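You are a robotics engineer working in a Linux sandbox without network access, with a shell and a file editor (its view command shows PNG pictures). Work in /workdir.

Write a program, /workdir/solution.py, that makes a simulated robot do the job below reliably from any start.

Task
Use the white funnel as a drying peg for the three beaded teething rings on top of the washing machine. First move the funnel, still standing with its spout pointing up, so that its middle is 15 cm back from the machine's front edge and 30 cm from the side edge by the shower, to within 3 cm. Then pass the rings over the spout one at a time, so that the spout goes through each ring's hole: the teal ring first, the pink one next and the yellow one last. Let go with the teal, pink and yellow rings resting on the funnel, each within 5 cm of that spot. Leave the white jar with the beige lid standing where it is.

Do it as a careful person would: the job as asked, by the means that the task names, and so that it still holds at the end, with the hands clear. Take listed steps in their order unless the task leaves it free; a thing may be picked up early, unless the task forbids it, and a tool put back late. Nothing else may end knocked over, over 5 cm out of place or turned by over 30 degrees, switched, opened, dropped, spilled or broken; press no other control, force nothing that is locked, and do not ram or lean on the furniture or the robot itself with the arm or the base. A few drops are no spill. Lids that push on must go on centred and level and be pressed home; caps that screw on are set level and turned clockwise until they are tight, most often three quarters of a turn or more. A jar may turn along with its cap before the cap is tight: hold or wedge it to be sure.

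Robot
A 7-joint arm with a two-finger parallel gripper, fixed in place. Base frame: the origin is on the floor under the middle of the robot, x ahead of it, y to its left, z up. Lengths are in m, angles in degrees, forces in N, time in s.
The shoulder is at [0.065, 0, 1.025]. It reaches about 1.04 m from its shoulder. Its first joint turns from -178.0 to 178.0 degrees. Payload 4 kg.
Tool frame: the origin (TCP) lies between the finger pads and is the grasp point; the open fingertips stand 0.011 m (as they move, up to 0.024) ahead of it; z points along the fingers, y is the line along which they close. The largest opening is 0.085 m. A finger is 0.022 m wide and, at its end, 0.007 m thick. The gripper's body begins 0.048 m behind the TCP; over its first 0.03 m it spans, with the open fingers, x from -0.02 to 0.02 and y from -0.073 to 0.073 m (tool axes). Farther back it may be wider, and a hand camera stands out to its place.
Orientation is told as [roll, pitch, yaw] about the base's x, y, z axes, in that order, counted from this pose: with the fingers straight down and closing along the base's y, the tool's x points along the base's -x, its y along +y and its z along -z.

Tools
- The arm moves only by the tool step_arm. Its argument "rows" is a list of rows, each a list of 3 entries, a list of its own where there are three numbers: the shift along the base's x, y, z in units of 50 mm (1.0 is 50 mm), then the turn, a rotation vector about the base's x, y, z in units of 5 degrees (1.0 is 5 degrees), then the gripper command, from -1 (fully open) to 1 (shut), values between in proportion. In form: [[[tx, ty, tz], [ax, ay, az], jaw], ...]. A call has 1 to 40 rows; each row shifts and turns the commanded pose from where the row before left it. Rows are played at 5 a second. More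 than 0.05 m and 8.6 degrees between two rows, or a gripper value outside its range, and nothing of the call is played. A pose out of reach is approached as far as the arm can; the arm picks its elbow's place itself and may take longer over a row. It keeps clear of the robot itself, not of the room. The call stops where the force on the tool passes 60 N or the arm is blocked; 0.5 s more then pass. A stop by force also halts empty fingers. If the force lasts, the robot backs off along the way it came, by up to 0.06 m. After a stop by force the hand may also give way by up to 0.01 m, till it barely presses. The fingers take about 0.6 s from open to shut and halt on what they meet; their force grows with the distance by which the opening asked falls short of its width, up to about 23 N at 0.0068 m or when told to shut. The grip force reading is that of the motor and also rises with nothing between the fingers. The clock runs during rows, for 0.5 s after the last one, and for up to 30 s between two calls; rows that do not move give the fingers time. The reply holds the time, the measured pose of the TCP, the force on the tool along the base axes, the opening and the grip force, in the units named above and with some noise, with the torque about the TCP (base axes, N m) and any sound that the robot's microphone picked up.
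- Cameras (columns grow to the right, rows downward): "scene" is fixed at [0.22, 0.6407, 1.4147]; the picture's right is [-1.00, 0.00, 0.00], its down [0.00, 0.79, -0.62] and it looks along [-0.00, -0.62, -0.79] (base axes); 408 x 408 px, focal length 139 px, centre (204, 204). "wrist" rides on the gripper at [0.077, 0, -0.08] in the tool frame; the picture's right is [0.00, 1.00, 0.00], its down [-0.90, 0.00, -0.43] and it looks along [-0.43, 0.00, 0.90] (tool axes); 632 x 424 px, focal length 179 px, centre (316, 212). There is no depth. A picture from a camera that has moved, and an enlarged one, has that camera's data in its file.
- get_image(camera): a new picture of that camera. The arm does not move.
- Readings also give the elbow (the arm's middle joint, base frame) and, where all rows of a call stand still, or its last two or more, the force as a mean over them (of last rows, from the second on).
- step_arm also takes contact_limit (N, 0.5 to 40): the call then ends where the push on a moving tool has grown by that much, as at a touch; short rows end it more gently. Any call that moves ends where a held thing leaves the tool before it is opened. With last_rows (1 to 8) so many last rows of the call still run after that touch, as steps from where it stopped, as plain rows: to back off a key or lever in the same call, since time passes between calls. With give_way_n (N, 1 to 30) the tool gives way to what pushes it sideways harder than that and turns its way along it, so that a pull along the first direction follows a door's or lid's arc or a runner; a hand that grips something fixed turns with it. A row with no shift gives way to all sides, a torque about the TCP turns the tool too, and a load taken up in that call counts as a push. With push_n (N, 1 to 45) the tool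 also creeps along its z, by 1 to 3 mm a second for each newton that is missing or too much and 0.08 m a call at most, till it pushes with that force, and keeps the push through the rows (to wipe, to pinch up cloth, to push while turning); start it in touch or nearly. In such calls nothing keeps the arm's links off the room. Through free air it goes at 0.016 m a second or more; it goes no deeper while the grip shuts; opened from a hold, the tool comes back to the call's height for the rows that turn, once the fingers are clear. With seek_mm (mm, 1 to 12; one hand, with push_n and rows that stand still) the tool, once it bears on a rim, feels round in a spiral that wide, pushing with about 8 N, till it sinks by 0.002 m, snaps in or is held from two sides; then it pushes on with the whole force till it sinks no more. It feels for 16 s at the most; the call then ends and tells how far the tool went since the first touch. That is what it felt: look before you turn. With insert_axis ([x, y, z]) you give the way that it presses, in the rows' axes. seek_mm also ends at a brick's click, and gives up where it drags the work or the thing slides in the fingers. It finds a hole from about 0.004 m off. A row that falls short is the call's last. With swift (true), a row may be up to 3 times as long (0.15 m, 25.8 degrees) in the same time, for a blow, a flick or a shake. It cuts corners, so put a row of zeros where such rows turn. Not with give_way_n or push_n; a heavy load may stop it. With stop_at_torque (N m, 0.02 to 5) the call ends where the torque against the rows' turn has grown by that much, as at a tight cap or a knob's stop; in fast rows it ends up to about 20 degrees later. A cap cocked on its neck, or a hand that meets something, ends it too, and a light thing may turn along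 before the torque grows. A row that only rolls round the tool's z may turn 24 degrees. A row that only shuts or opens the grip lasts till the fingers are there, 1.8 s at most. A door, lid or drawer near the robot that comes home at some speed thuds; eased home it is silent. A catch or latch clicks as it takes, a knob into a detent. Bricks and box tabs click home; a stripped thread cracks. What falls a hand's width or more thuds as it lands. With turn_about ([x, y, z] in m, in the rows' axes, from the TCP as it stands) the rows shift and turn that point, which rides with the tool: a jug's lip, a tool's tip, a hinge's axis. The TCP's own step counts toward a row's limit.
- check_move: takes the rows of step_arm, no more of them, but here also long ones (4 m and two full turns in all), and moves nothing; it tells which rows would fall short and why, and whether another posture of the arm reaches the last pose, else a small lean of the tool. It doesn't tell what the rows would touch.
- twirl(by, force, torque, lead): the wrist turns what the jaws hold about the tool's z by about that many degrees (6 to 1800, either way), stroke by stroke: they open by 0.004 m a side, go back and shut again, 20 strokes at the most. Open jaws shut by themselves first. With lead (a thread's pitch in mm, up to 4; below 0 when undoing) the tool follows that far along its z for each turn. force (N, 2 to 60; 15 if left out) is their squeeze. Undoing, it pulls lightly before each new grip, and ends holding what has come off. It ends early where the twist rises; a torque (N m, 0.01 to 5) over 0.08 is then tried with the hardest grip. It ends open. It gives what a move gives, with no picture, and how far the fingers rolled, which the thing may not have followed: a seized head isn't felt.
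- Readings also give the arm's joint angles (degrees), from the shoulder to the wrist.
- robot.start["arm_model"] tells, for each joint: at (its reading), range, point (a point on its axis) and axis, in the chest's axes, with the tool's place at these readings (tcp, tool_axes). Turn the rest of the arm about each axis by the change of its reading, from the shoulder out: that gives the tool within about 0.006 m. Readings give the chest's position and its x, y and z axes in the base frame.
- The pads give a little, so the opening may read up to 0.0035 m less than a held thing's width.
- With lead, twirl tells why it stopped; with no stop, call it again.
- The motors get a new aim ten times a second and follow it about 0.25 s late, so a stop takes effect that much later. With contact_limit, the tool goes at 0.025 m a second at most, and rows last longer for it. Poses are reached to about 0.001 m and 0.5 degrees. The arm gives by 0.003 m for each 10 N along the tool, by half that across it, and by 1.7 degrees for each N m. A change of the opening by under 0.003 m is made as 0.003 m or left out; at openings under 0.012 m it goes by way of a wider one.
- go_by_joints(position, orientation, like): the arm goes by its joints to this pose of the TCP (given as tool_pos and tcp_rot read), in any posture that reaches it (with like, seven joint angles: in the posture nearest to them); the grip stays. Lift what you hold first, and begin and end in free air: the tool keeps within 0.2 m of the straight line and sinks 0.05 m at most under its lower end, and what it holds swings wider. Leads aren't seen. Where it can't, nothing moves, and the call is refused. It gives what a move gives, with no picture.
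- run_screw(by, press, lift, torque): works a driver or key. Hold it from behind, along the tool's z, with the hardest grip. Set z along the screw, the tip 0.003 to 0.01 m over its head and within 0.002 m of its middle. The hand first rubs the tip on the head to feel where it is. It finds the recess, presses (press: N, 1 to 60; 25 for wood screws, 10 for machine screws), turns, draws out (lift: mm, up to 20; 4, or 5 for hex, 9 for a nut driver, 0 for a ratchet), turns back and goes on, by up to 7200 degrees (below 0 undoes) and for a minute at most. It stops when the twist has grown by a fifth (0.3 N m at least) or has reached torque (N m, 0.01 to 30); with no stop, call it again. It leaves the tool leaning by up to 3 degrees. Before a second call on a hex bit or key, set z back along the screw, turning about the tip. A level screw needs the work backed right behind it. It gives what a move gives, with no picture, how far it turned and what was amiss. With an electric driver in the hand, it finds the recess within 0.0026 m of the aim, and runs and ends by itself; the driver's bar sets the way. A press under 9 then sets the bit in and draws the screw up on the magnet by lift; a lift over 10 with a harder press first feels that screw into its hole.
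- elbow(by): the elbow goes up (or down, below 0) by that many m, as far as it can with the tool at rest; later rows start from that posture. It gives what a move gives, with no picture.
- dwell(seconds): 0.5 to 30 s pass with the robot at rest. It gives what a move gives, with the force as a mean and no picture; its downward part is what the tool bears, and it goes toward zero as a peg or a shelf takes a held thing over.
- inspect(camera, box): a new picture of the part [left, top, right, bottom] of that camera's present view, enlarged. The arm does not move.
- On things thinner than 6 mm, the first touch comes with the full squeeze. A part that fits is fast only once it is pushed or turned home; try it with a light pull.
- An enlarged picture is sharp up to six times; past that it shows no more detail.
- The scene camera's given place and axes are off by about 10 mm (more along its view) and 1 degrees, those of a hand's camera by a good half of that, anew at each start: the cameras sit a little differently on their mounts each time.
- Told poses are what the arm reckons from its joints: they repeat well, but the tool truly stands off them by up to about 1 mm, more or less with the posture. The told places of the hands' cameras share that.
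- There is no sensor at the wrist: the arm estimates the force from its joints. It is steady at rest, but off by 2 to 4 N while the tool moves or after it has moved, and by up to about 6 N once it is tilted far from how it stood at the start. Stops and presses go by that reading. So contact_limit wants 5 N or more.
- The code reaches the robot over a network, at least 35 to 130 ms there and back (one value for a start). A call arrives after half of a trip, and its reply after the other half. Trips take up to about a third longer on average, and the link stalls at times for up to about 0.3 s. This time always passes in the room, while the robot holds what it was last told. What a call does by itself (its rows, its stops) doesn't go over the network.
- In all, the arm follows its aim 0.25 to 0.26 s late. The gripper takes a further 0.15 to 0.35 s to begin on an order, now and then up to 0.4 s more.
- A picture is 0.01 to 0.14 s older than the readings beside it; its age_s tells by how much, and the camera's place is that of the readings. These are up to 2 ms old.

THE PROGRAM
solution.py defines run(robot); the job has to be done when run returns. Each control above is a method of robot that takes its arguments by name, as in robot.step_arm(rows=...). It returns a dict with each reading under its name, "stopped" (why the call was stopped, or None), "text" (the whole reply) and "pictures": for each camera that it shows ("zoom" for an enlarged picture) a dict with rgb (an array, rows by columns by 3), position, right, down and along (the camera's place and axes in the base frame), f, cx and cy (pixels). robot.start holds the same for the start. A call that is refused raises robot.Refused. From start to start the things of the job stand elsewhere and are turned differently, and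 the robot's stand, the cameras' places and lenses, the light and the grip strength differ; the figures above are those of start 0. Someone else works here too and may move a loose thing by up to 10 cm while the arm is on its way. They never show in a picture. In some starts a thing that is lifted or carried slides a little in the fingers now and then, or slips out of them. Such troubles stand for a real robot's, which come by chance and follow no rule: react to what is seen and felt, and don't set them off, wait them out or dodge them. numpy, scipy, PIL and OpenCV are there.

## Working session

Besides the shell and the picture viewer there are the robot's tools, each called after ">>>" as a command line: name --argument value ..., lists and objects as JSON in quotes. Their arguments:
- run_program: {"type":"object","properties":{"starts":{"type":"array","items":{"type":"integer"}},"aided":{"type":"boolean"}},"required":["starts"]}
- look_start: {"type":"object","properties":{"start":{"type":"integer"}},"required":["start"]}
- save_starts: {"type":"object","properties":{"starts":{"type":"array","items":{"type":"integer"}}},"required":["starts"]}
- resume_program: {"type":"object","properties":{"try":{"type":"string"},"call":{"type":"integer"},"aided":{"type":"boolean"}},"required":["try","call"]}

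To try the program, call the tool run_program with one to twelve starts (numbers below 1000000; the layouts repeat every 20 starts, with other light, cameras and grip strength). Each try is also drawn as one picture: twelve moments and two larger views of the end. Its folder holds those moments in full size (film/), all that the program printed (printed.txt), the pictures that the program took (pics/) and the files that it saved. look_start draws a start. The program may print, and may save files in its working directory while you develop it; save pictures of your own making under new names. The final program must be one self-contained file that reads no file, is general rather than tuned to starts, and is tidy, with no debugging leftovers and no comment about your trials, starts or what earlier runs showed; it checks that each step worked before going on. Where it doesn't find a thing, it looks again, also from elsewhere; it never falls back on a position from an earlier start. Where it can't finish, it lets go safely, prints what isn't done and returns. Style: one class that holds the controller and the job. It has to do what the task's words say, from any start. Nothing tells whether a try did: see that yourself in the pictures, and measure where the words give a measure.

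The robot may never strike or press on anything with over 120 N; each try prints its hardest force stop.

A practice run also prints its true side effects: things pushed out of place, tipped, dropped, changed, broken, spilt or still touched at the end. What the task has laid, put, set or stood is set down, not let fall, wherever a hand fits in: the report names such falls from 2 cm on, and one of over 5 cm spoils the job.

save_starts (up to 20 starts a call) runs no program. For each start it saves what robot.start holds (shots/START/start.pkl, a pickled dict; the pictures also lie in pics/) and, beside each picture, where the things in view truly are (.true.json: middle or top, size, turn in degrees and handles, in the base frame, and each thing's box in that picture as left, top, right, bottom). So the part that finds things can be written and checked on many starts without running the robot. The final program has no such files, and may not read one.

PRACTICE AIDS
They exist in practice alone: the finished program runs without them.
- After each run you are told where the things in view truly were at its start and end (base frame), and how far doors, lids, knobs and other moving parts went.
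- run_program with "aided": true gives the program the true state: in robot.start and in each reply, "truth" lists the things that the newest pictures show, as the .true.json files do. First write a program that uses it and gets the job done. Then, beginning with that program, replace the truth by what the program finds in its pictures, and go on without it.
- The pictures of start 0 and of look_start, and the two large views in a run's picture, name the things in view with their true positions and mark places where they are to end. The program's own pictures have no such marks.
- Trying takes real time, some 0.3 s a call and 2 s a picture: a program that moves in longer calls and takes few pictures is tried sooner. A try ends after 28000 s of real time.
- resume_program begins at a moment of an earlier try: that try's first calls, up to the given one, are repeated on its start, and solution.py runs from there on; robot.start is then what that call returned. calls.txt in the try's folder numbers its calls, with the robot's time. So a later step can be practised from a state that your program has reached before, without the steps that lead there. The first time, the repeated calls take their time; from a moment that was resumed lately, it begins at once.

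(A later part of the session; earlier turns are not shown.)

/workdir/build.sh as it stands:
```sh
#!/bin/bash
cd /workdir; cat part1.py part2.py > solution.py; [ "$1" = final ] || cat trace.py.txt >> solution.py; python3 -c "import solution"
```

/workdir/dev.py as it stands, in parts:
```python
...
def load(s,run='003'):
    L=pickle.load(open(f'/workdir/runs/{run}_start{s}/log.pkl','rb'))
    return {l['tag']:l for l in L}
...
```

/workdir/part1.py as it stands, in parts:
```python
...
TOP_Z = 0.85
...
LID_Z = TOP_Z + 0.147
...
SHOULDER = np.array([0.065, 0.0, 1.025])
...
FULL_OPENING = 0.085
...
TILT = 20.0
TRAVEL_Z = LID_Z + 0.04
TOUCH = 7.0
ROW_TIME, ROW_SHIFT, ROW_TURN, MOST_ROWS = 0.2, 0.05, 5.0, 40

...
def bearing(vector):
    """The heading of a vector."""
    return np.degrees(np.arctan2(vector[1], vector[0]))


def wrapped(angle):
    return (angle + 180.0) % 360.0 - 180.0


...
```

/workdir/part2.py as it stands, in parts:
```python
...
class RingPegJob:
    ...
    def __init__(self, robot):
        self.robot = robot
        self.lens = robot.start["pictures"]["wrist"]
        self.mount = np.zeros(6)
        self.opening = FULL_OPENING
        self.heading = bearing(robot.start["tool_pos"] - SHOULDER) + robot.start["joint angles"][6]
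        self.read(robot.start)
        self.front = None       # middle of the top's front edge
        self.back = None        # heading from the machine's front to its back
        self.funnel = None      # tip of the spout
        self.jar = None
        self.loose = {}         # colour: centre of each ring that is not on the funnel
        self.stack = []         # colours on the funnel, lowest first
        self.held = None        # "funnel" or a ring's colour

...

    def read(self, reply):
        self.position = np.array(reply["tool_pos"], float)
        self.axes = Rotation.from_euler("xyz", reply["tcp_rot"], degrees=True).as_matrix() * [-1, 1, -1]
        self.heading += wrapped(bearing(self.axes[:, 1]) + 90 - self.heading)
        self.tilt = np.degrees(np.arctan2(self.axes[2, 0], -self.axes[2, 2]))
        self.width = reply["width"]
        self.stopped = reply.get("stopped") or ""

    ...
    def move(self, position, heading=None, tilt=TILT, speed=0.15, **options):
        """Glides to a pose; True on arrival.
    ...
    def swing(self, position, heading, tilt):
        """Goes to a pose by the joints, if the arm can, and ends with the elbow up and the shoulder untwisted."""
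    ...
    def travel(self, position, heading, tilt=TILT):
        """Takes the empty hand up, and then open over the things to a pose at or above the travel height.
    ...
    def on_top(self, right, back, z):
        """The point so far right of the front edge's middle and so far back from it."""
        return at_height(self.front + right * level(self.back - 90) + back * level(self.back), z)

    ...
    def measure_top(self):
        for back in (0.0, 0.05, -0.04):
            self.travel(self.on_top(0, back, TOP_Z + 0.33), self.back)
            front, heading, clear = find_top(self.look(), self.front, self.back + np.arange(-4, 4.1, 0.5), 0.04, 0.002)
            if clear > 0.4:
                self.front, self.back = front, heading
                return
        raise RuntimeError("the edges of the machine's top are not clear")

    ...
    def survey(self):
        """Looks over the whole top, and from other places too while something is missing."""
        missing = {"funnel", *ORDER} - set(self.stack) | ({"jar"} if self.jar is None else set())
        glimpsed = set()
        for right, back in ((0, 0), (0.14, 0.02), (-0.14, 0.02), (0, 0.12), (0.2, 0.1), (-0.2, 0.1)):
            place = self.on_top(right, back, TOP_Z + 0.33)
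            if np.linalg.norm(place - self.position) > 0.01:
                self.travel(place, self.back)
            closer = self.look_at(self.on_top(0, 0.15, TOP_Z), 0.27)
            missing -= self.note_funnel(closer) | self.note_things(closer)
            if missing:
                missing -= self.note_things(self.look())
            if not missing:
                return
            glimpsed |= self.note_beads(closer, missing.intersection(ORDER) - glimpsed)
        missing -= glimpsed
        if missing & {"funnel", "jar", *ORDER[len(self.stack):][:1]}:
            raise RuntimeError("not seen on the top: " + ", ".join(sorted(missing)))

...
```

```bash
cd /workdir && sed -n 1,40p runs/021_start117*/trace.txt | cut -c1-140; ls shots | tr '\n' ' '; python3 - <<'E'
import pickle,glob,numpy as np
for f in sorted(glob.glob('shots/*/start.pkl'),key=lambda s:int(s.split('/')[1])):
    s=pickle.load(open(f,'rb'))
    print(f.split('/')[1],np.round(s['tool_pos'],3),np.round(s['tcp_rot'],0),np.round(s['joint angles'],0))
print(s['arm_model'])
E
```

```text
#1 t=10.3 n=40 [0.2337, 0.2334, 1.1962] [-0.1, 18.6, -138.2] F[-0.1, -1.8, -1.5] w=0.0852 g=0.2 j=[-56, 22, -141, 94, 26, 89, -40]  
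#2 t=12.7 n=9 [0.2237, 0.2537, 1.1998] [0.0, 20.1, -122.2] F[-2.3, -2.2, -0.8] w=0.0852 g=0.1 j=[-50, 24, -138, 94, 26, 87, -28]  
#3 get_image
find_top() -> ([0.3957, 0.1815, 0.85], 46.05, 0.5912)
#4 t=19.5 n=0 [0.5277, 0.318, 1.0772] [-0.1, 49.8, -134.2] F[-1.7, 0.1, -2.3] w=0.0852 g=0.0 j=[12, 10, -16, 111, -48, 16, 61]  
#5 t=25.6 n=40 [0.5276, 0.3181, 1.0713] [-0.2, 50.1, -38.4] F[-4.1, -1.4, 0.9] w=0.0852 g=0.1 j=[8, 63, -40, 23, -14, 118, 102]  ['out of re
#6 t=26.6 n=34 [0.5277, 0.3179, 1.0712] [0.0, 50.1, -37.9] F[-3.8, -0.8, 1.0] w=0.0852 g=0.0 j=[7, 65, -53, 22, -3, 118, 100]  ['out of reac
#7 inspect
fit_mount() -> ([0.0015, -0.0002, -0.0154, 0.0069, 0.0048, -0.0101], 0.9554)
#8 t=28.2 n=40 [0.5276, 0.3154, 1.0727] [1.6, 49.8, -36.1] F[-3.1, -0.7, 0.5] w=0.0852 g=0.1 j=[7, 64, -51, 23, -4, 117, 101]  ['out of reac
#9 t=29.1 n=15 [0.5268, 0.3142, 1.0729] [1.6, 49.7, -35.6] F[-3.1, -0.8, 0.5] w=0.0852 g=0.1 j=[6, 66, -60, 23, 3, 118, 100]  ['out of reach
#10 get_image
find_top() -> ([0.3971, 0.1829, 0.85], 44.55, 0.523)
#11 t=31.8 n=40 [0.5193, 0.3097, 1.0727] [4.2, 48.8, -30.1] F[-4.8, -0.9, 0.6] w=0.0852 g=0.0 j=[6, 65, -58, 25, 2, 118, 104]  ['out of reac
#12 t=32.7 n=14 [0.5182, 0.306, 1.0749] [6.5, 48.4, -27.3] F[-3.3, -0.9, 1.2] w=0.0852 g=0.1 j=[4, 66, -71, 26, 12, 118, 102]  ['out of reac
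#13 inspect
spot_funnel() -> ([0.2588, 0.3961, 0.975], 0.2522)
note_things() -> {'pink', 'teal', 'yellow'}
#14 get_image
note_things() -> {'pink', 'yellow', 'teal', 'jar'}
note_beads({view}, set()) -> set()
#15 t=35.3 n=40 [0.5139, 0.3016, 1.0751] [8.0, 47.0, -23.8] F[-3.1, -2.0, 0.2] w=0.0852 g=0.0 j=[5, 63, -57, 27, 2, 117, 108]  ['out of reac
#16 t=36.1 n=14 [0.5128, 0.3008, 1.0753] [8.0, 47.0, -23.3] F[-3.1, -1.5, 0.4] w=0.0852 g=0.0 j=[5, 62, -54, 27, 0, 118, 110]  ['out of reac
#17 inspect
spot_funnel() -> ([0.3932, 0.1257, 0.975], 0.3093)
note_things() -> {'pink', 'teal', 'yellow'}
#18 get_image
note_things() -> {'pink', 'teal', 'yellow'}
note_beads({view}, set()) -> set()
#19 t=38.4 n=40 [0.5063, 0.2987, 1.0754] [9.9, 45.7, -18.9] F[-3.6, -0.6, 0.5] w=0.0852 g=0.0 j=[6, 60, -48, 29, -4, 118, 115]  ['out of rea
#20 t=39.2 n=14 [0.5056, 0.2967, 1.0777] [11.3, 45.1, -17.0] F[-3.7, -0.9, -0.2] w=0.0852 g=0.0 j=[7, 59, -41, 30, -10, 118, 118]  ['out of 
#21 inspect
spot_funnel() -> ([0.5772, 0.1511, 0.975], 0.2849)
note_things() -> {'pink', 'teal', 'yellow'}
#22 get_image
note_things() -> {'pink', 'teal', 'yellow'}
note_beads({view}, set()) -> set()
#23 t=41.6 n=40 [0.5048, 0.2938, 1.0796] [13.4, 42.8, -12.8] F[-3.0, -1.7, 0.3] w=0.0852 g=0.1 j=[6, 58, -44, 30, -6, 118, 121]  ['out of re
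#24 t=42.5 n=13 [0.5038, 0.2937, 1.0796] [13.4, 42.7, -12.3] F[-3.2, -1.3, 1.5] w=0.0852 g=0.0 j=[5, 60, -53, 30, 1, 118, 118]  ['out of rea
#25 inspect
0 1 10 11 12 13 14 15 16 17 18 19 2 3 4 5 6 7 8 9 0 [0.066 0.37  1.095] [0. 0. 0.] [89.  8.  0. 89.  0. 83. 91.]
1 [0.076 0.368 1.163] [0. 0. 0.] [88.  8.  1. 77. -0. 95. 93.]
2 [0.234 0.294 1.172] [0. 0. 0.] [ 61.   4.   2.  79.  -0.  97. 121.]
3 [0.143 0.348 1.18 ] [0. 0. 0.] [ 76.   6.   0.  75.   0.  99. 104.]
4 [0.367 0.238 1.195] [0. 0. 0.] [ 38.  11.   0.  67.  -0. 102. 143.]
5 [ 0.376 -0.015  1.178] [0. 0. 0.] [106. -27.  69.  83.  26. 105. 149.]
6 [0.463 0.053 1.125] [ 0.  0. -0.] [135. -33.  90.  79.  33.  99. 140.]
7 [0.39  0.244 1.147] [0. 0. 0.] [ 31.  14.  -7.  72.   2.  94. 142.]
8 [0.348 0.145 1.166] [ 0. -0.  0.] [ 18.   2.  -9.  83.   0.  96. 153.]
9 [0.459 0.042 1.095] [ 0. -0.  0.] [-43.  33. -85.  82.  34.  94. 141.]
10 [0.404 0.218 1.094] [-0.  0. -0.] [ 12.  15. -28.  82.   7.  85. 141.]
11 [0.315 0.205 1.212] [0. 0. 0.] [ 39.   3.   1.  73.  -0. 104. 142.]
12 [0.149 0.405 1.095] [ 0.  0. -0.] [ 77.  14.  -1.  81.   0.  85. 102.]
13 [0.361 0.106 1.175] [0. 0. 0.] [122. -20.  76.  84.  19. 101. 137.]
14 [0.113 0.359 1.156] [0. 0. 0.] [82.  7.  1. 79. -0. 94. 99.]
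15 [0.35  0.298 1.163] [ 0. -0.  0.] [ 47.  14.   2.  68.  -0.  97. 135.]
16 [0.35  0.138 1.207] [-0.  0. -0.] [ 26.   2.   0.  75.   0. 103. 155.]
17 [ 0.438 -0.02   1.145] [ 0. -0.  0.] [120. -31.  84.  80.  32. 102. 150.]
18 [0.437 0.089 1.137] [0. 0. 0.] [-33.  22. -70.  77.  20.  95. 146.]
19 [0.32  0.199 1.197] [0. 0. 0.] [ 38.   2.   1.  76.  -0. 101. 143.]
{'at': [37.71, 2.54, 0.64, 76.14, -0.08, 101.33, 142.86], 'range': [[-175.0, 175.0], [-126.0, 126.0], [-175.0, 175.0], [2.0, 145.0], [-175.0, 175.0], [-117.0, 117.0], [-175.0, 175.0]], 'point': [[0.06, 0.0, -0.1284], [0.0633, -0.0043, 0.0], [0.0746, -0.0036, 0.2102], [0.0781, 0.0072, 0.4203], [0.2373, 0.1355, 0.4613], [0.3201, 0.1983, 0.482], [0.3199, 0.1985, 0.3146]], 'axis': [[0.0, 0.0, 1.0], [-0.6117, 0.7911, 0.0], [-0.0351, -0.0271, -0.999], [-0.6028, 0.7979, -0.0005], [-0.7823, -0.5911, -0.1963], [-0.603, 0.7977, 0.0009], [0.0007, -0.0006, 1.0]], 'slides': [False, False, False, False, False, False, False], 'tcp': [0.3198, 0.1986, 0.1725], 'tool_axes': [[-1.0, 0.001, 0.0007], [0.001, 1.0, 0.0006], [-0.0007, 0.0006, -1.0]]}
```

View /workdir/runs/021_start117/film.png

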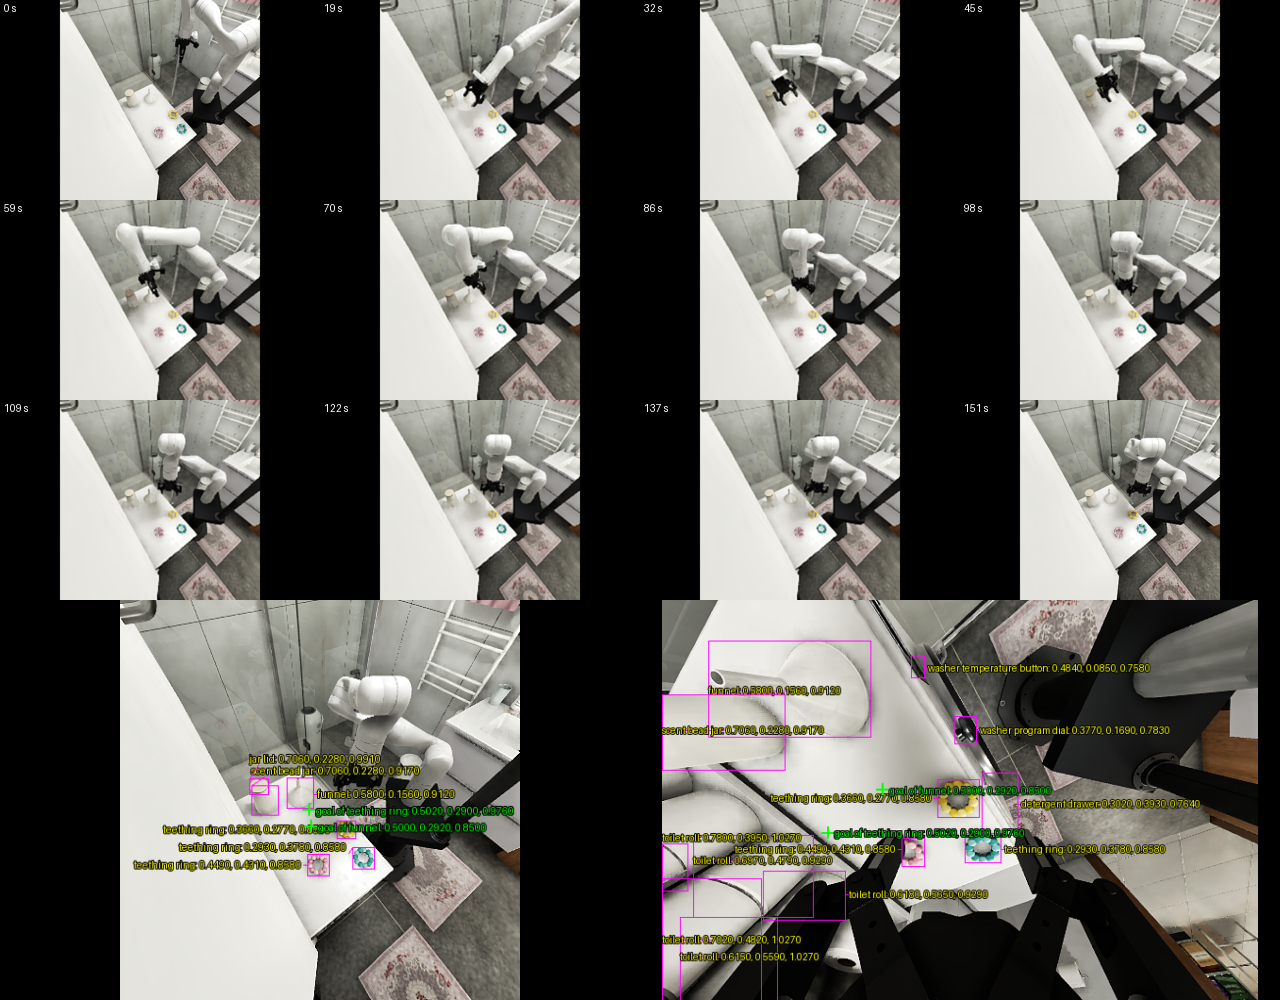

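```bash
cd /workdir && cat > t23.py <<'E'
import glob,re,numpy as np
from scipy.spatial.transform import Rotation
worst=[];oor={}
for f in sorted(glob.glob('runs/*/trace.txt')):
    w=0
    for l in open(f):
        m=re.match(r'#(\d+) t=\S+ n=\d+ \[(.*?)\] \[(.*?)\].* j=\[(.*?)\]',l)
        if not m: continue
        p=np.array(eval(m[2]));r=np.array(eval(m[3]));j=np.array(eval(m[4]))
        ax=Rotation.from_euler('xyz',r,degrees=True).as_matrix()*[-1,1,-1]
        h=np.degrees(np.arctan2(ax[1,1],ax[0,1]))+90
        near=np.degrees(np.arctan2(p[1],p[0]-0.065))+j[6]
        d=(h-near+180)%360-180
        if abs(d)>abs(w): w=d;wl=(m[1],j)
        if 'out of reach' in l: oor.setdefault(f,[]).append(m[1])
    if w: worst.append((abs(w),f,w,wl))
for x in sorted(worst,key=lambda x:-x[0])[:12]: print(x[1:])
for f,c in oor.items(): print(f,len(c),c[:8])
E
python3 t23.py
```

```text
('runs/011_start37/trace.txt', np.float64(-74.62168931227092), ('3', array([ 53,  11,  30, 116, -75,  20,  84])))
('runs/011_start14/trace.txt', np.float64(-71.21508904665149), ('3', array([ 64,   2,  30, 126, -70,  10,  76])))
('runs/020_start102/trace.txt', np.float64(-70.67648718644975), ('4', array([ 32,   8,   0, 118, -69,  11,  78])))
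('runs/021_start117/trace.txt', np.float64(69.91518921184752), ('157', array([  -5,   67, -125,   97,   62,  117,  175])))
('runs/011_start29/trace.txt', np.float64(-68.8826458576633), ('3', array([ 54,   3,  20, 124, -67,  10,  74])))
('runs/021_start114/trace.txt', np.float64(-68.38994562513113), ('4', array([ 34,   2,   1, 126, -67,   8,  73])))
('runs/020_start109/trace.txt', np.float64(-67.73803113560345), ('4', array([ 27,   3,  -8, 124, -66,   8,  73])))
('runs/021_start112/trace.txt', np.float64(-66.55383981112936), ('4', array([ 15,  11, -14, 116, -64,  12,  77])))
('runs/013_start52/trace.txt', np.float64(-66.00156865122582), ('3', array([ 20,  11,  -7, 114, -65,  15,  77])))
('runs/010_start7/trace.txt', np.float64(-65.95334342455993), ('117', array([122, -25,  73, 141, -57, -21,  73])))
('runs/020_start104/trace.txt', np.float64(-65.47187647692945), ('4', array([ 78,   9,  40, 119, -66,  10,  66])))
('runs/012_start52/trace.txt', np.float64(-65.33470105572862), ('3', array([ 22,  11,  -4, 114, -64,  15,  76])))
runs/010_start2/trace.txt 1 ['138']
runs/010_start4/trace.txt 1 ['112']
runs/010_start6/trace.txt 1 ['165']
runs/011_start38/trace.txt 1 ['1']
runs/016_start55/trace.txt 25 ['45', '46', '47', '48', '67', '68', '69', '70']
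runs/021_start117/trace.txt 80 ['5', '6', '8', '9', '11', '12', '15', '16']
```

>>> save_starts --starts '[117,137,157,177,197,105,125,145,106,126,146,109,129,149,113,133,153,118,138,158]'

```text
shots/117: start.pkl, pics/000_scene.true.json, pics/000_wrist.true.json
shots/137: start.pkl, pics/000_scene.true.json, pics/000_wrist.true.json
shots/157: start.pkl, pics/000_scene.true.json, pics/000_wrist.true.json
shots/177: start.pkl, pics/000_scene.true.json, pics/000_wrist.true.json
shots/197: start.pkl, pics/000_scene.true.json, pics/000_wrist.true.json
shots/105: start.pkl, pics/000_scene.true.json, pics/000_wrist.true.json
shots/125: start.pkl, pics/000_scene.true.json, pics/000_wrist.true.json
shots/145: start.pkl, pics/000_scene.true.json, pics/000_wrist.true.json
shots/106: start.pkl, pics/000_scene.true.json, pics/000_wrist.true.json
shots/126: start.pkl, pics/000_scene.true.json, pics/000_wrist.true.json
shots/146: start.pkl, pics/000_scene.true.json, pics/000_wrist.true.json
shots/109: start.pkl, pics/000_scene.true.json, pics/000_wrist.true.json
shots/129: start.pkl, pics/000_scene.true.json, pics/000_wrist.true.json
shots/149: start.pkl, pics/000_scene.true.json, pics/000_wrist.true.json
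shots/113: start.pkl, pics/000_scene.true.json, pics/000_wrist.true.json
shots/133: start.pkl, pics/000_scene.true.json, pics/000_wrist.true.json
shots/153: start.pkl, pics/000_scene.true.json, pics/000_wrist.true.json
shots/118: start.pkl, pics/000_scene.true.json, pics/000_wrist.true.json
shots/138: start.pkl, pics/000_scene.true.json, pics/000_wrist.true.json
shots/158: start.pkl, pics/000_scene.true.json, pics/000_wrist.true.json
```

```bash
cd /workdir && python3 - <<'E'
import pickle,glob,numpy as np
for n in [17,117, 137, 157, 177, 197,5, 105, 125, 145,6, 106, 126, 146,9, 109, 129, 149,13, 113, 133, 153,18, 118, 138, 158]:
    s=pickle.load(open(f'shots/{n}/start.pkl','rb'))
    print(n,np.round(s['tool_pos'],3),np.round(s['tcp_rot'],0),np.round(s['joint angles'],0))
E
for r in runs/02[01]*/; do echo -n "$r "; sed -n 1,2p $r/trace.txt | grep -E '^#[12] t' | cut -c1-130 | sed -E 's/F\[.*g=[0-9.]+//'; done
```

```text
17 [ 0.438 -0.02   1.145] [ 0. -0.  0.] [120. -31.  84.  80.  32. 102. 150.]
117 [ 0.373 -0.051  1.134] [ 0. -0.  0.] [-124.  -31.  -69.   89.  -29.  102. -128.]
137 [0.264 0.268 1.144] [ 0. -0. -0.] [ 52.   3.  -1.  86.   0.  91. 127.]
157 [0.231 0.297 1.205] [0. 0. 0.] [ 60.   5.   0.  72.   0. 103. 120.]
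177 [0.214 0.31  1.146] [0. 0. 0.] [ 62.   4.  -2.  84.   0.  92. 116.]
197 [0.078 0.368 1.128] [0. 0. 0.] [85.  8. -3. 83.  0. 89. 92.]
5 [ 0.376 -0.015  1.178] [0. 0. 0.] [106. -27.  69.  83.  26. 105. 149.]
105 [0.2   0.318 1.168] [0. 0. 0.] [ 66.   5.   0.  79.   0.  96. 114.]
125 [0.432 0.159 1.095] [ 0. -0.  0.] [-15.  20. -54.  82.  16.  86. 141.]
145 [0.4   0.227 1.164] [0. 0. 0.] [ 24.  14. -13.  69.   3.  97. 144.]
6 [0.463 0.053 1.125] [ 0.  0. -0.] [135. -33.  90.  79.  33.  99. 140.]
106 [0.316 0.203 1.212] [0. 0. 0.] [ 39.   3.   1.  73.  -0. 104. 142.]
126 [0.29  0.24  1.204] [0. 0. 0.] [ 46.   4.   0.  74.   0. 103. 134.]
146 [0.444 0.239 1.095] [ 0. -0.  0.] [ 20.  20. -19.  74.   6.  87. 142.]
9 [0.459 0.042 1.095] [ 0. -0.  0.] [-43.  33. -85.  82.  34.  94. 141.]
109 [0.351 0.136 1.191] [0. 0. 0.] [ 26.   2.   1.  78.   0. 100. 155.]
129 [0.358 0.115 1.221] [0. 0. 0.] [127. -17.  80.  74.  18. 109. 138.]
149 [0.459 0.025 1.094] [0. 0. 0.] [-42.  25. -70.  82.  24.  89. 153.]
13 [0.361 0.106 1.175] [0. 0. 0.] [122. -20.  76.  84.  19. 101. 137.]
113 [0.241 0.289 1.147] [0. 0. 0.] [ 56.   4.  -2.  84.   0.  92. 122.]
133 [0.145 0.347 1.175] [0. 0. 0.] [ 80.   6.   5.  76.  -0.  98. 104.]
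153 [0.082 0.367 1.151] [0. 0. 0.] [88.  7.  2. 79. -0. 93. 94.]
18 [0.437 0.089 1.137] [0. 0. 0.] [-33.  22. -70.  77.  20.  95. 146.]
118 [0.035 0.374 1.165] [0. 0. 0.] [96.  8.  2. 76. -0. 96. 87.]
138 [-0.021  0.376  1.136] [0. 0. 0.] [ 92.  10. -12.  79.   2.  91.  76.]
158 [0.183 0.328 1.138] [0. 0. 0.] [ 69.   5.   0.  84.   0.  90. 111.]
runs/020_start100/ #1 t=6.4 n=25 [0.2044, 0.2652, 1.1999] [0.1, 19.9, -117.8]  j=[89, -17, 17, 95, 8, 82, -9]  
runs/020_start101/ #1 t=5.9 n=26 [0.2241, 0.2543, 1.2005] [0.1, 19.9, -122.0]  j=[70, -16, 8, 94, 4, 81, -3]  
runs/020_start102/ #1 t=5.7 n=25 [0.1858, 0.2751, 1.2004] [0.2, 19.9, -113.5]  j=[70, -16, 4, 94, 1, 81, 0]  
runs/020_start103/ #1 t=5.7 n=25 [0.1939, 0.2708, 1.1998] [-0.2, 19.9, -115.4]  j=[25, -17, -22, 94, -12, 83, 16]  
runs/020_start104/ #1 t=5.5 n=24 [0.1596, 0.2842, 1.1994] [0.2, 20.0, -108.0]  j=[40, -16, -18, 94, -10, 82, 13]  
runs/020_start105/ #1 t=5.5 n=24 [0.1661, 0.2822, 1.1999] [0.1, 19.8, -109.4]  j=[57, -16, -7, 94, -4, 81, 6]  
runs/020_start106/ #1 t=5.8 n=25 [0.2007, 0.2676, 1.1997] [0.0, 19.9, -117.1]  j=[37, -16, -15, 94, -8, 82, 10]  
runs/020_start107/ #1 t=5.6 n=24 [0.1822, 0.2765, 1.1996] [0.0, 19.9, -112.7]  j=[71, -16, 4, 94, 1, 81, 0]  
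runs/020_start108/ #1 t=5.7 n=25 [0.2035, 0.2662, 1.1997] [0.3, 19.9, -117.3]  j=[66, -16, 3, 94, 1, 81, 0]  
runs/020_start109/ #1 t=5.5 n=24 [0.1788, 0.2785, 1.1998] [0.1, 19.9, -112.3]  j=[29, -17, -23, 94, -12, 83, 16]  
runs/020_start110/ #1 t=5.5 n=24 [0.1781, 0.2776, 1.1998] [-0.3, 20.0, -112.2]  j=[30, -17, -22, 94, -12, 83, 16]  
runs/020_start111/ #1 t=6.0 n=24 [0.1785, 0.2782, 1.2001] [0.2, 19.9, -112.0]  j=[64, -15, -2, 94, -1, 81, 3]  
runs/021_start112/ #1 t=5.7 n=25 [0.1953, 0.27, 1.2003] [-0.2, 19.9, -115.5]  j=[46, -16, -10, 94, -6, 82, 8]  
runs/021_start113/ #1 t=5.7 n=25 [0.2075, 0.2642, 1.2] [-0.1, 20.0, -118.4]  j=[47, -15, -8, 94, -5, 81, 6]  
runs/021_start114/ #1 t=6.1 n=27 [0.2486, 0.2371, 1.1997] [0.3, 20.1, -127.7]  j=[48, -15, -2, 94, -1, 81, 2]  
runs/021_start115/ #1 t=6.3 n=28 [0.2614, 0.2271, 1.2008] [0.1, 19.9, -130.8]  j=[9, -17, -24, 93, -12, 83, 16]  
runs/021_start116/ #1 t=6.4 n=29 [0.2765, 0.2135, 1.1999] [0.0, 20.0, -134.7]  j=[71, -17, 17, 95, 8, 82, -9]  
runs/021_start117/ #1 t=10.3 n=40 [0.2337, 0.2334, 1.1962] [-0.1, 18.6, -138.2]  j=[-56, 22, -141, 94, 26, 89, -40]
#2 t=12.7 n=9 [0.2237, 0.2537, 1.1998] [0.0, 20.1, -122.2]  j=[-50, 24, -138, 94, 26, 87, -28]  
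runs/021_start118/ #1 t=5.8 n=26 [0.2263, 0.2525, 1.1995] [0.0, 20.0, -122.6]  j=[75, -16, 12, 95, 5, 81, -6]  
runs/021_start119/ #1 t=5.9 n=26 [0.2205, 0.2558, 1.1999] [-0.2, 19.8, -121.1]  j=[62, -16, 3, 94, 0, 81, 0]  
runs/021_start124/ #1 t=5.2 n=23 [0.1562, 0.2856, 1.2003] [-0.1, 19.7, -107.6]  j=[58, -15, -8, 94, -4, 82, 7]  
runs/021_start126/ #1 t=5.2 n=23 [0.1545, 0.2862, 1.1996] [0.2, 20.0, -107.5]  j=[44, -16, -17, 94, -8, 82, 12]  
runs/021_start128/ #1 t=5.7 n=25 [0.2034, 0.2662, 1.1996] [0.0, 19.9, -117.4]  j=[81, -16, 12, 95, 5, 81, -6]  
runs/021_start131/ #1 t=5.5 n=24 [0.1791, 0.2777, 1.201] [0.1, 19.9, -112.6]  j=[47, -16, -12, 94, -6, 82, 8]  
```

>>> save_starts --starts '[300,301,302,303,304,305,306,307,308,309,310,311,312,313,314,315,316,317,318,319]'

```text
shots/300: start.pkl, pics/000_scene.true.json, pics/000_wrist.true.json
shots/301: start.pkl, pics/000_scene.true.json, pics/000_wrist.true.json
shots/302: start.pkl, pics/000_scene.true.json, pics/000_wrist.true.json
shots/303: start.pkl, pics/000_scene.true.json, pics/000_wrist.true.json
shots/304: start.pkl, pics/000_scene.true.json, pics/000_wrist.true.json
shots/305: start.pkl, pics/000_scene.true.json, pics/000_wrist.true.json
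shots/306: start.pkl, pics/000_scene.true.json, pics/000_wrist.true.json
shots/307: start.pkl, pics/000_scene.true.json, pics/000_wrist.true.json
shots/308: start.pkl, pics/000_scene.true.json, pics/000_wrist.true.json
shots/309: start.pkl, pics/000_scene.true.json, pics/000_wrist.true.json
shots/310: start.pkl, pics/000_scene.true.json, pics/000_wrist.true.json
shots/311: start.pkl, pics/000_scene.true.json, pics/000_wrist.true.json
shots/312: start.pkl, pics/000_scene.true.json, pics/000_wrist.true.json
shots/313: start.pkl, pics/000_scene.true.json, pics/000_wrist.true.json
shots/314: start.pkl, pics/000_scene.true.json, pics/000_wrist.true.json
shots/315: start.pkl, pics/000_scene.true.json, pics/000_wrist.true.json
shots/316: start.pkl, pics/000_scene.true.json, pics/000_wrist.true.json
shots/317: start.pkl, pics/000_scene.true.json, pics/000_wrist.true.json
shots/318: start.pkl, pics/000_scene.true.json, pics/000_wrist.true.json
shots/319: start.pkl, pics/000_scene.true.json, pics/000_wrist.true.json
```

>>> save_starts --starts '[320,321,322,323,324,325,326,327,328,329,330,331,332,333,334,335,336,337,338,339]'

```text
shots/320: start.pkl, pics/000_scene.true.json, pics/000_wrist.true.json
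shots/321: start.pkl, pics/000_scene.true.json, pics/000_wrist.true.json
shots/322: start.pkl, pics/000_scene.true.json, pics/000_wrist.true.json
shots/323: start.pkl, pics/000_scene.true.json, pics/000_wrist.true.json
shots/324: start.pkl, pics/000_scene.true.json, pics/000_wrist.true.json
shots/325: start.pkl, pics/000_scene.true.json, pics/000_wrist.true.json
shots/326: start.pkl, pics/000_scene.true.json, pics/000_wrist.true.json
shots/327: start.pkl, pics/000_scene.true.json, pics/000_wrist.true.json
shots/328: start.pkl, pics/000_scene.true.json, pics/000_wrist.true.json
shots/329: start.pkl, pics/000_scene.true.json, pics/000_wrist.true.json
shots/330: start.pkl, pics/000_scene.true.json, pics/000_wrist.true.json
shots/331: start.pkl, pics/000_scene.true.json, pics/000_wrist.true.json
shots/332: start.pkl, pics/000_scene.true.json, pics/000_wrist.true.json
shots/333: start.pkl, pics/000_scene.true.json, pics/000_wrist.true.json
shots/334: start.pkl, pics/000_scene.true.json, pics/000_wrist.true.json
shots/335: start.pkl, pics/000_scene.true.json, pics/000_wrist.true.json
shots/336: start.pkl, pics/000_scene.true.json, pics/000_wrist.true.json
shots/337: start.pkl, pics/000_scene.true.json, pics/000_wrist.true.json
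shots/338: start.pkl, pics/000_scene.true.json, pics/000_wrist.true.json
shots/339: start.pkl, pics/000_scene.true.json, pics/000_wrist.true.json
```

>>> save_starts --starts '[340,341,342,343,344,345,346,347,348,349,350,351,352,353,354,355,356,357,358,359]'

```text
shots/340: start.pkl, pics/000_scene.true.json, pics/000_wrist.true.json
shots/341: start.pkl, pics/000_scene.true.json, pics/000_wrist.true.json
shots/342: start.pkl, pics/000_scene.true.json, pics/000_wrist.true.json
shots/343: start.pkl, pics/000_scene.true.json, pics/000_wrist.true.json
shots/344: start.pkl, pics/000_scene.true.json, pics/000_wrist.true.json
shots/345: start.pkl, pics/000_scene.true.json, pics/000_wrist.true.json
shots/346: start.pkl, pics/000_scene.true.json, pics/000_wrist.true.json
shots/347: start.pkl, pics/000_scene.true.json, pics/000_wrist.true.json
shots/348: start.pkl, pics/000_scene.true.json, pics/000_wrist.true.json
shots/349: start.pkl, pics/000_scene.true.json, pics/000_wrist.true.json
shots/350: start.pkl, pics/000_scene.true.json, pics/000_wrist.true.json
shots/351: start.pkl, pics/000_scene.true.json, pics/000_wrist.true.json
shots/352: start.pkl, pics/000_scene.true.json, pics/000_wrist.true.json
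shots/353: start.pkl, pics/000_scene.true.json, pics/000_wrist.true.json
shots/354: start.pkl, pics/000_scene.true.json, pics/000_wrist.true.json
shots/355: start.pkl, pics/000_scene.true.json, pics/000_wrist.true.json
shots/356: start.pkl, pics/000_scene.true.json, pics/000_wrist.true.json
shots/357: start.pkl, pics/000_scene.true.json, pics/000_wrist.true.json
shots/358: start.pkl, pics/000_scene.true.json, pics/000_wrist.true.json
shots/359: start.pkl, pics/000_scene.true.json, pics/000_wrist.true.json
```

>>> save_starts --starts '[360,361,362,363,364,365,366,367,368,369,370,371,372,373,374,375,376,377,378,379]'

```text
shots/360: start.pkl, pics/000_scene.true.json, pics/000_wrist.true.json
shots/361: start.pkl, pics/000_scene.true.json, pics/000_wrist.true.json
shots/362: start.pkl, pics/000_scene.true.json, pics/000_wrist.true.json
shots/363: start.pkl, pics/000_scene.true.json, pics/000_wrist.true.json
shots/364: start.pkl, pics/000_scene.true.json, pics/000_wrist.true.json
shots/365: start.pkl, pics/000_scene.true.json, pics/000_wrist.true.json
shots/366: start.pkl, pics/000_scene.true.json, pics/000_wrist.true.json
shots/367: start.pkl, pics/000_scene.true.json, pics/000_wrist.true.json
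shots/368: start.pkl, pics/000_scene.true.json, pics/000_wrist.true.json
shots/369: start.pkl, pics/000_scene.true.json, pics/000_wrist.true.json
shots/370: start.pkl, pics/000_scene.true.json, pics/000_wrist.true.json
shots/371: start.pkl, pics/000_scene.true.json, pics/000_wrist.true.json
shots/372: start.pkl, pics/000_scene.true.json, pics/000_wrist.true.json
shots/373: start.pkl, pics/000_scene.true.json, pics/000_wrist.true.json
shots/374: start.pkl, pics/000_scene.true.json, pics/000_wrist.true.json
shots/375: start.pkl, pics/000_scene.true.json, pics/000_wrist.true.json
shots/376: start.pkl, pics/000_scene.true.json, pics/000_wrist.true.json
shots/377: start.pkl, pics/000_scene.true.json, pics/000_wrist.true.json
shots/378: start.pkl, pics/000_scene.true.json, pics/000_wrist.true.json
shots/379: start.pkl, pics/000_scene.true.json, pics/000_wrist.true.json
```

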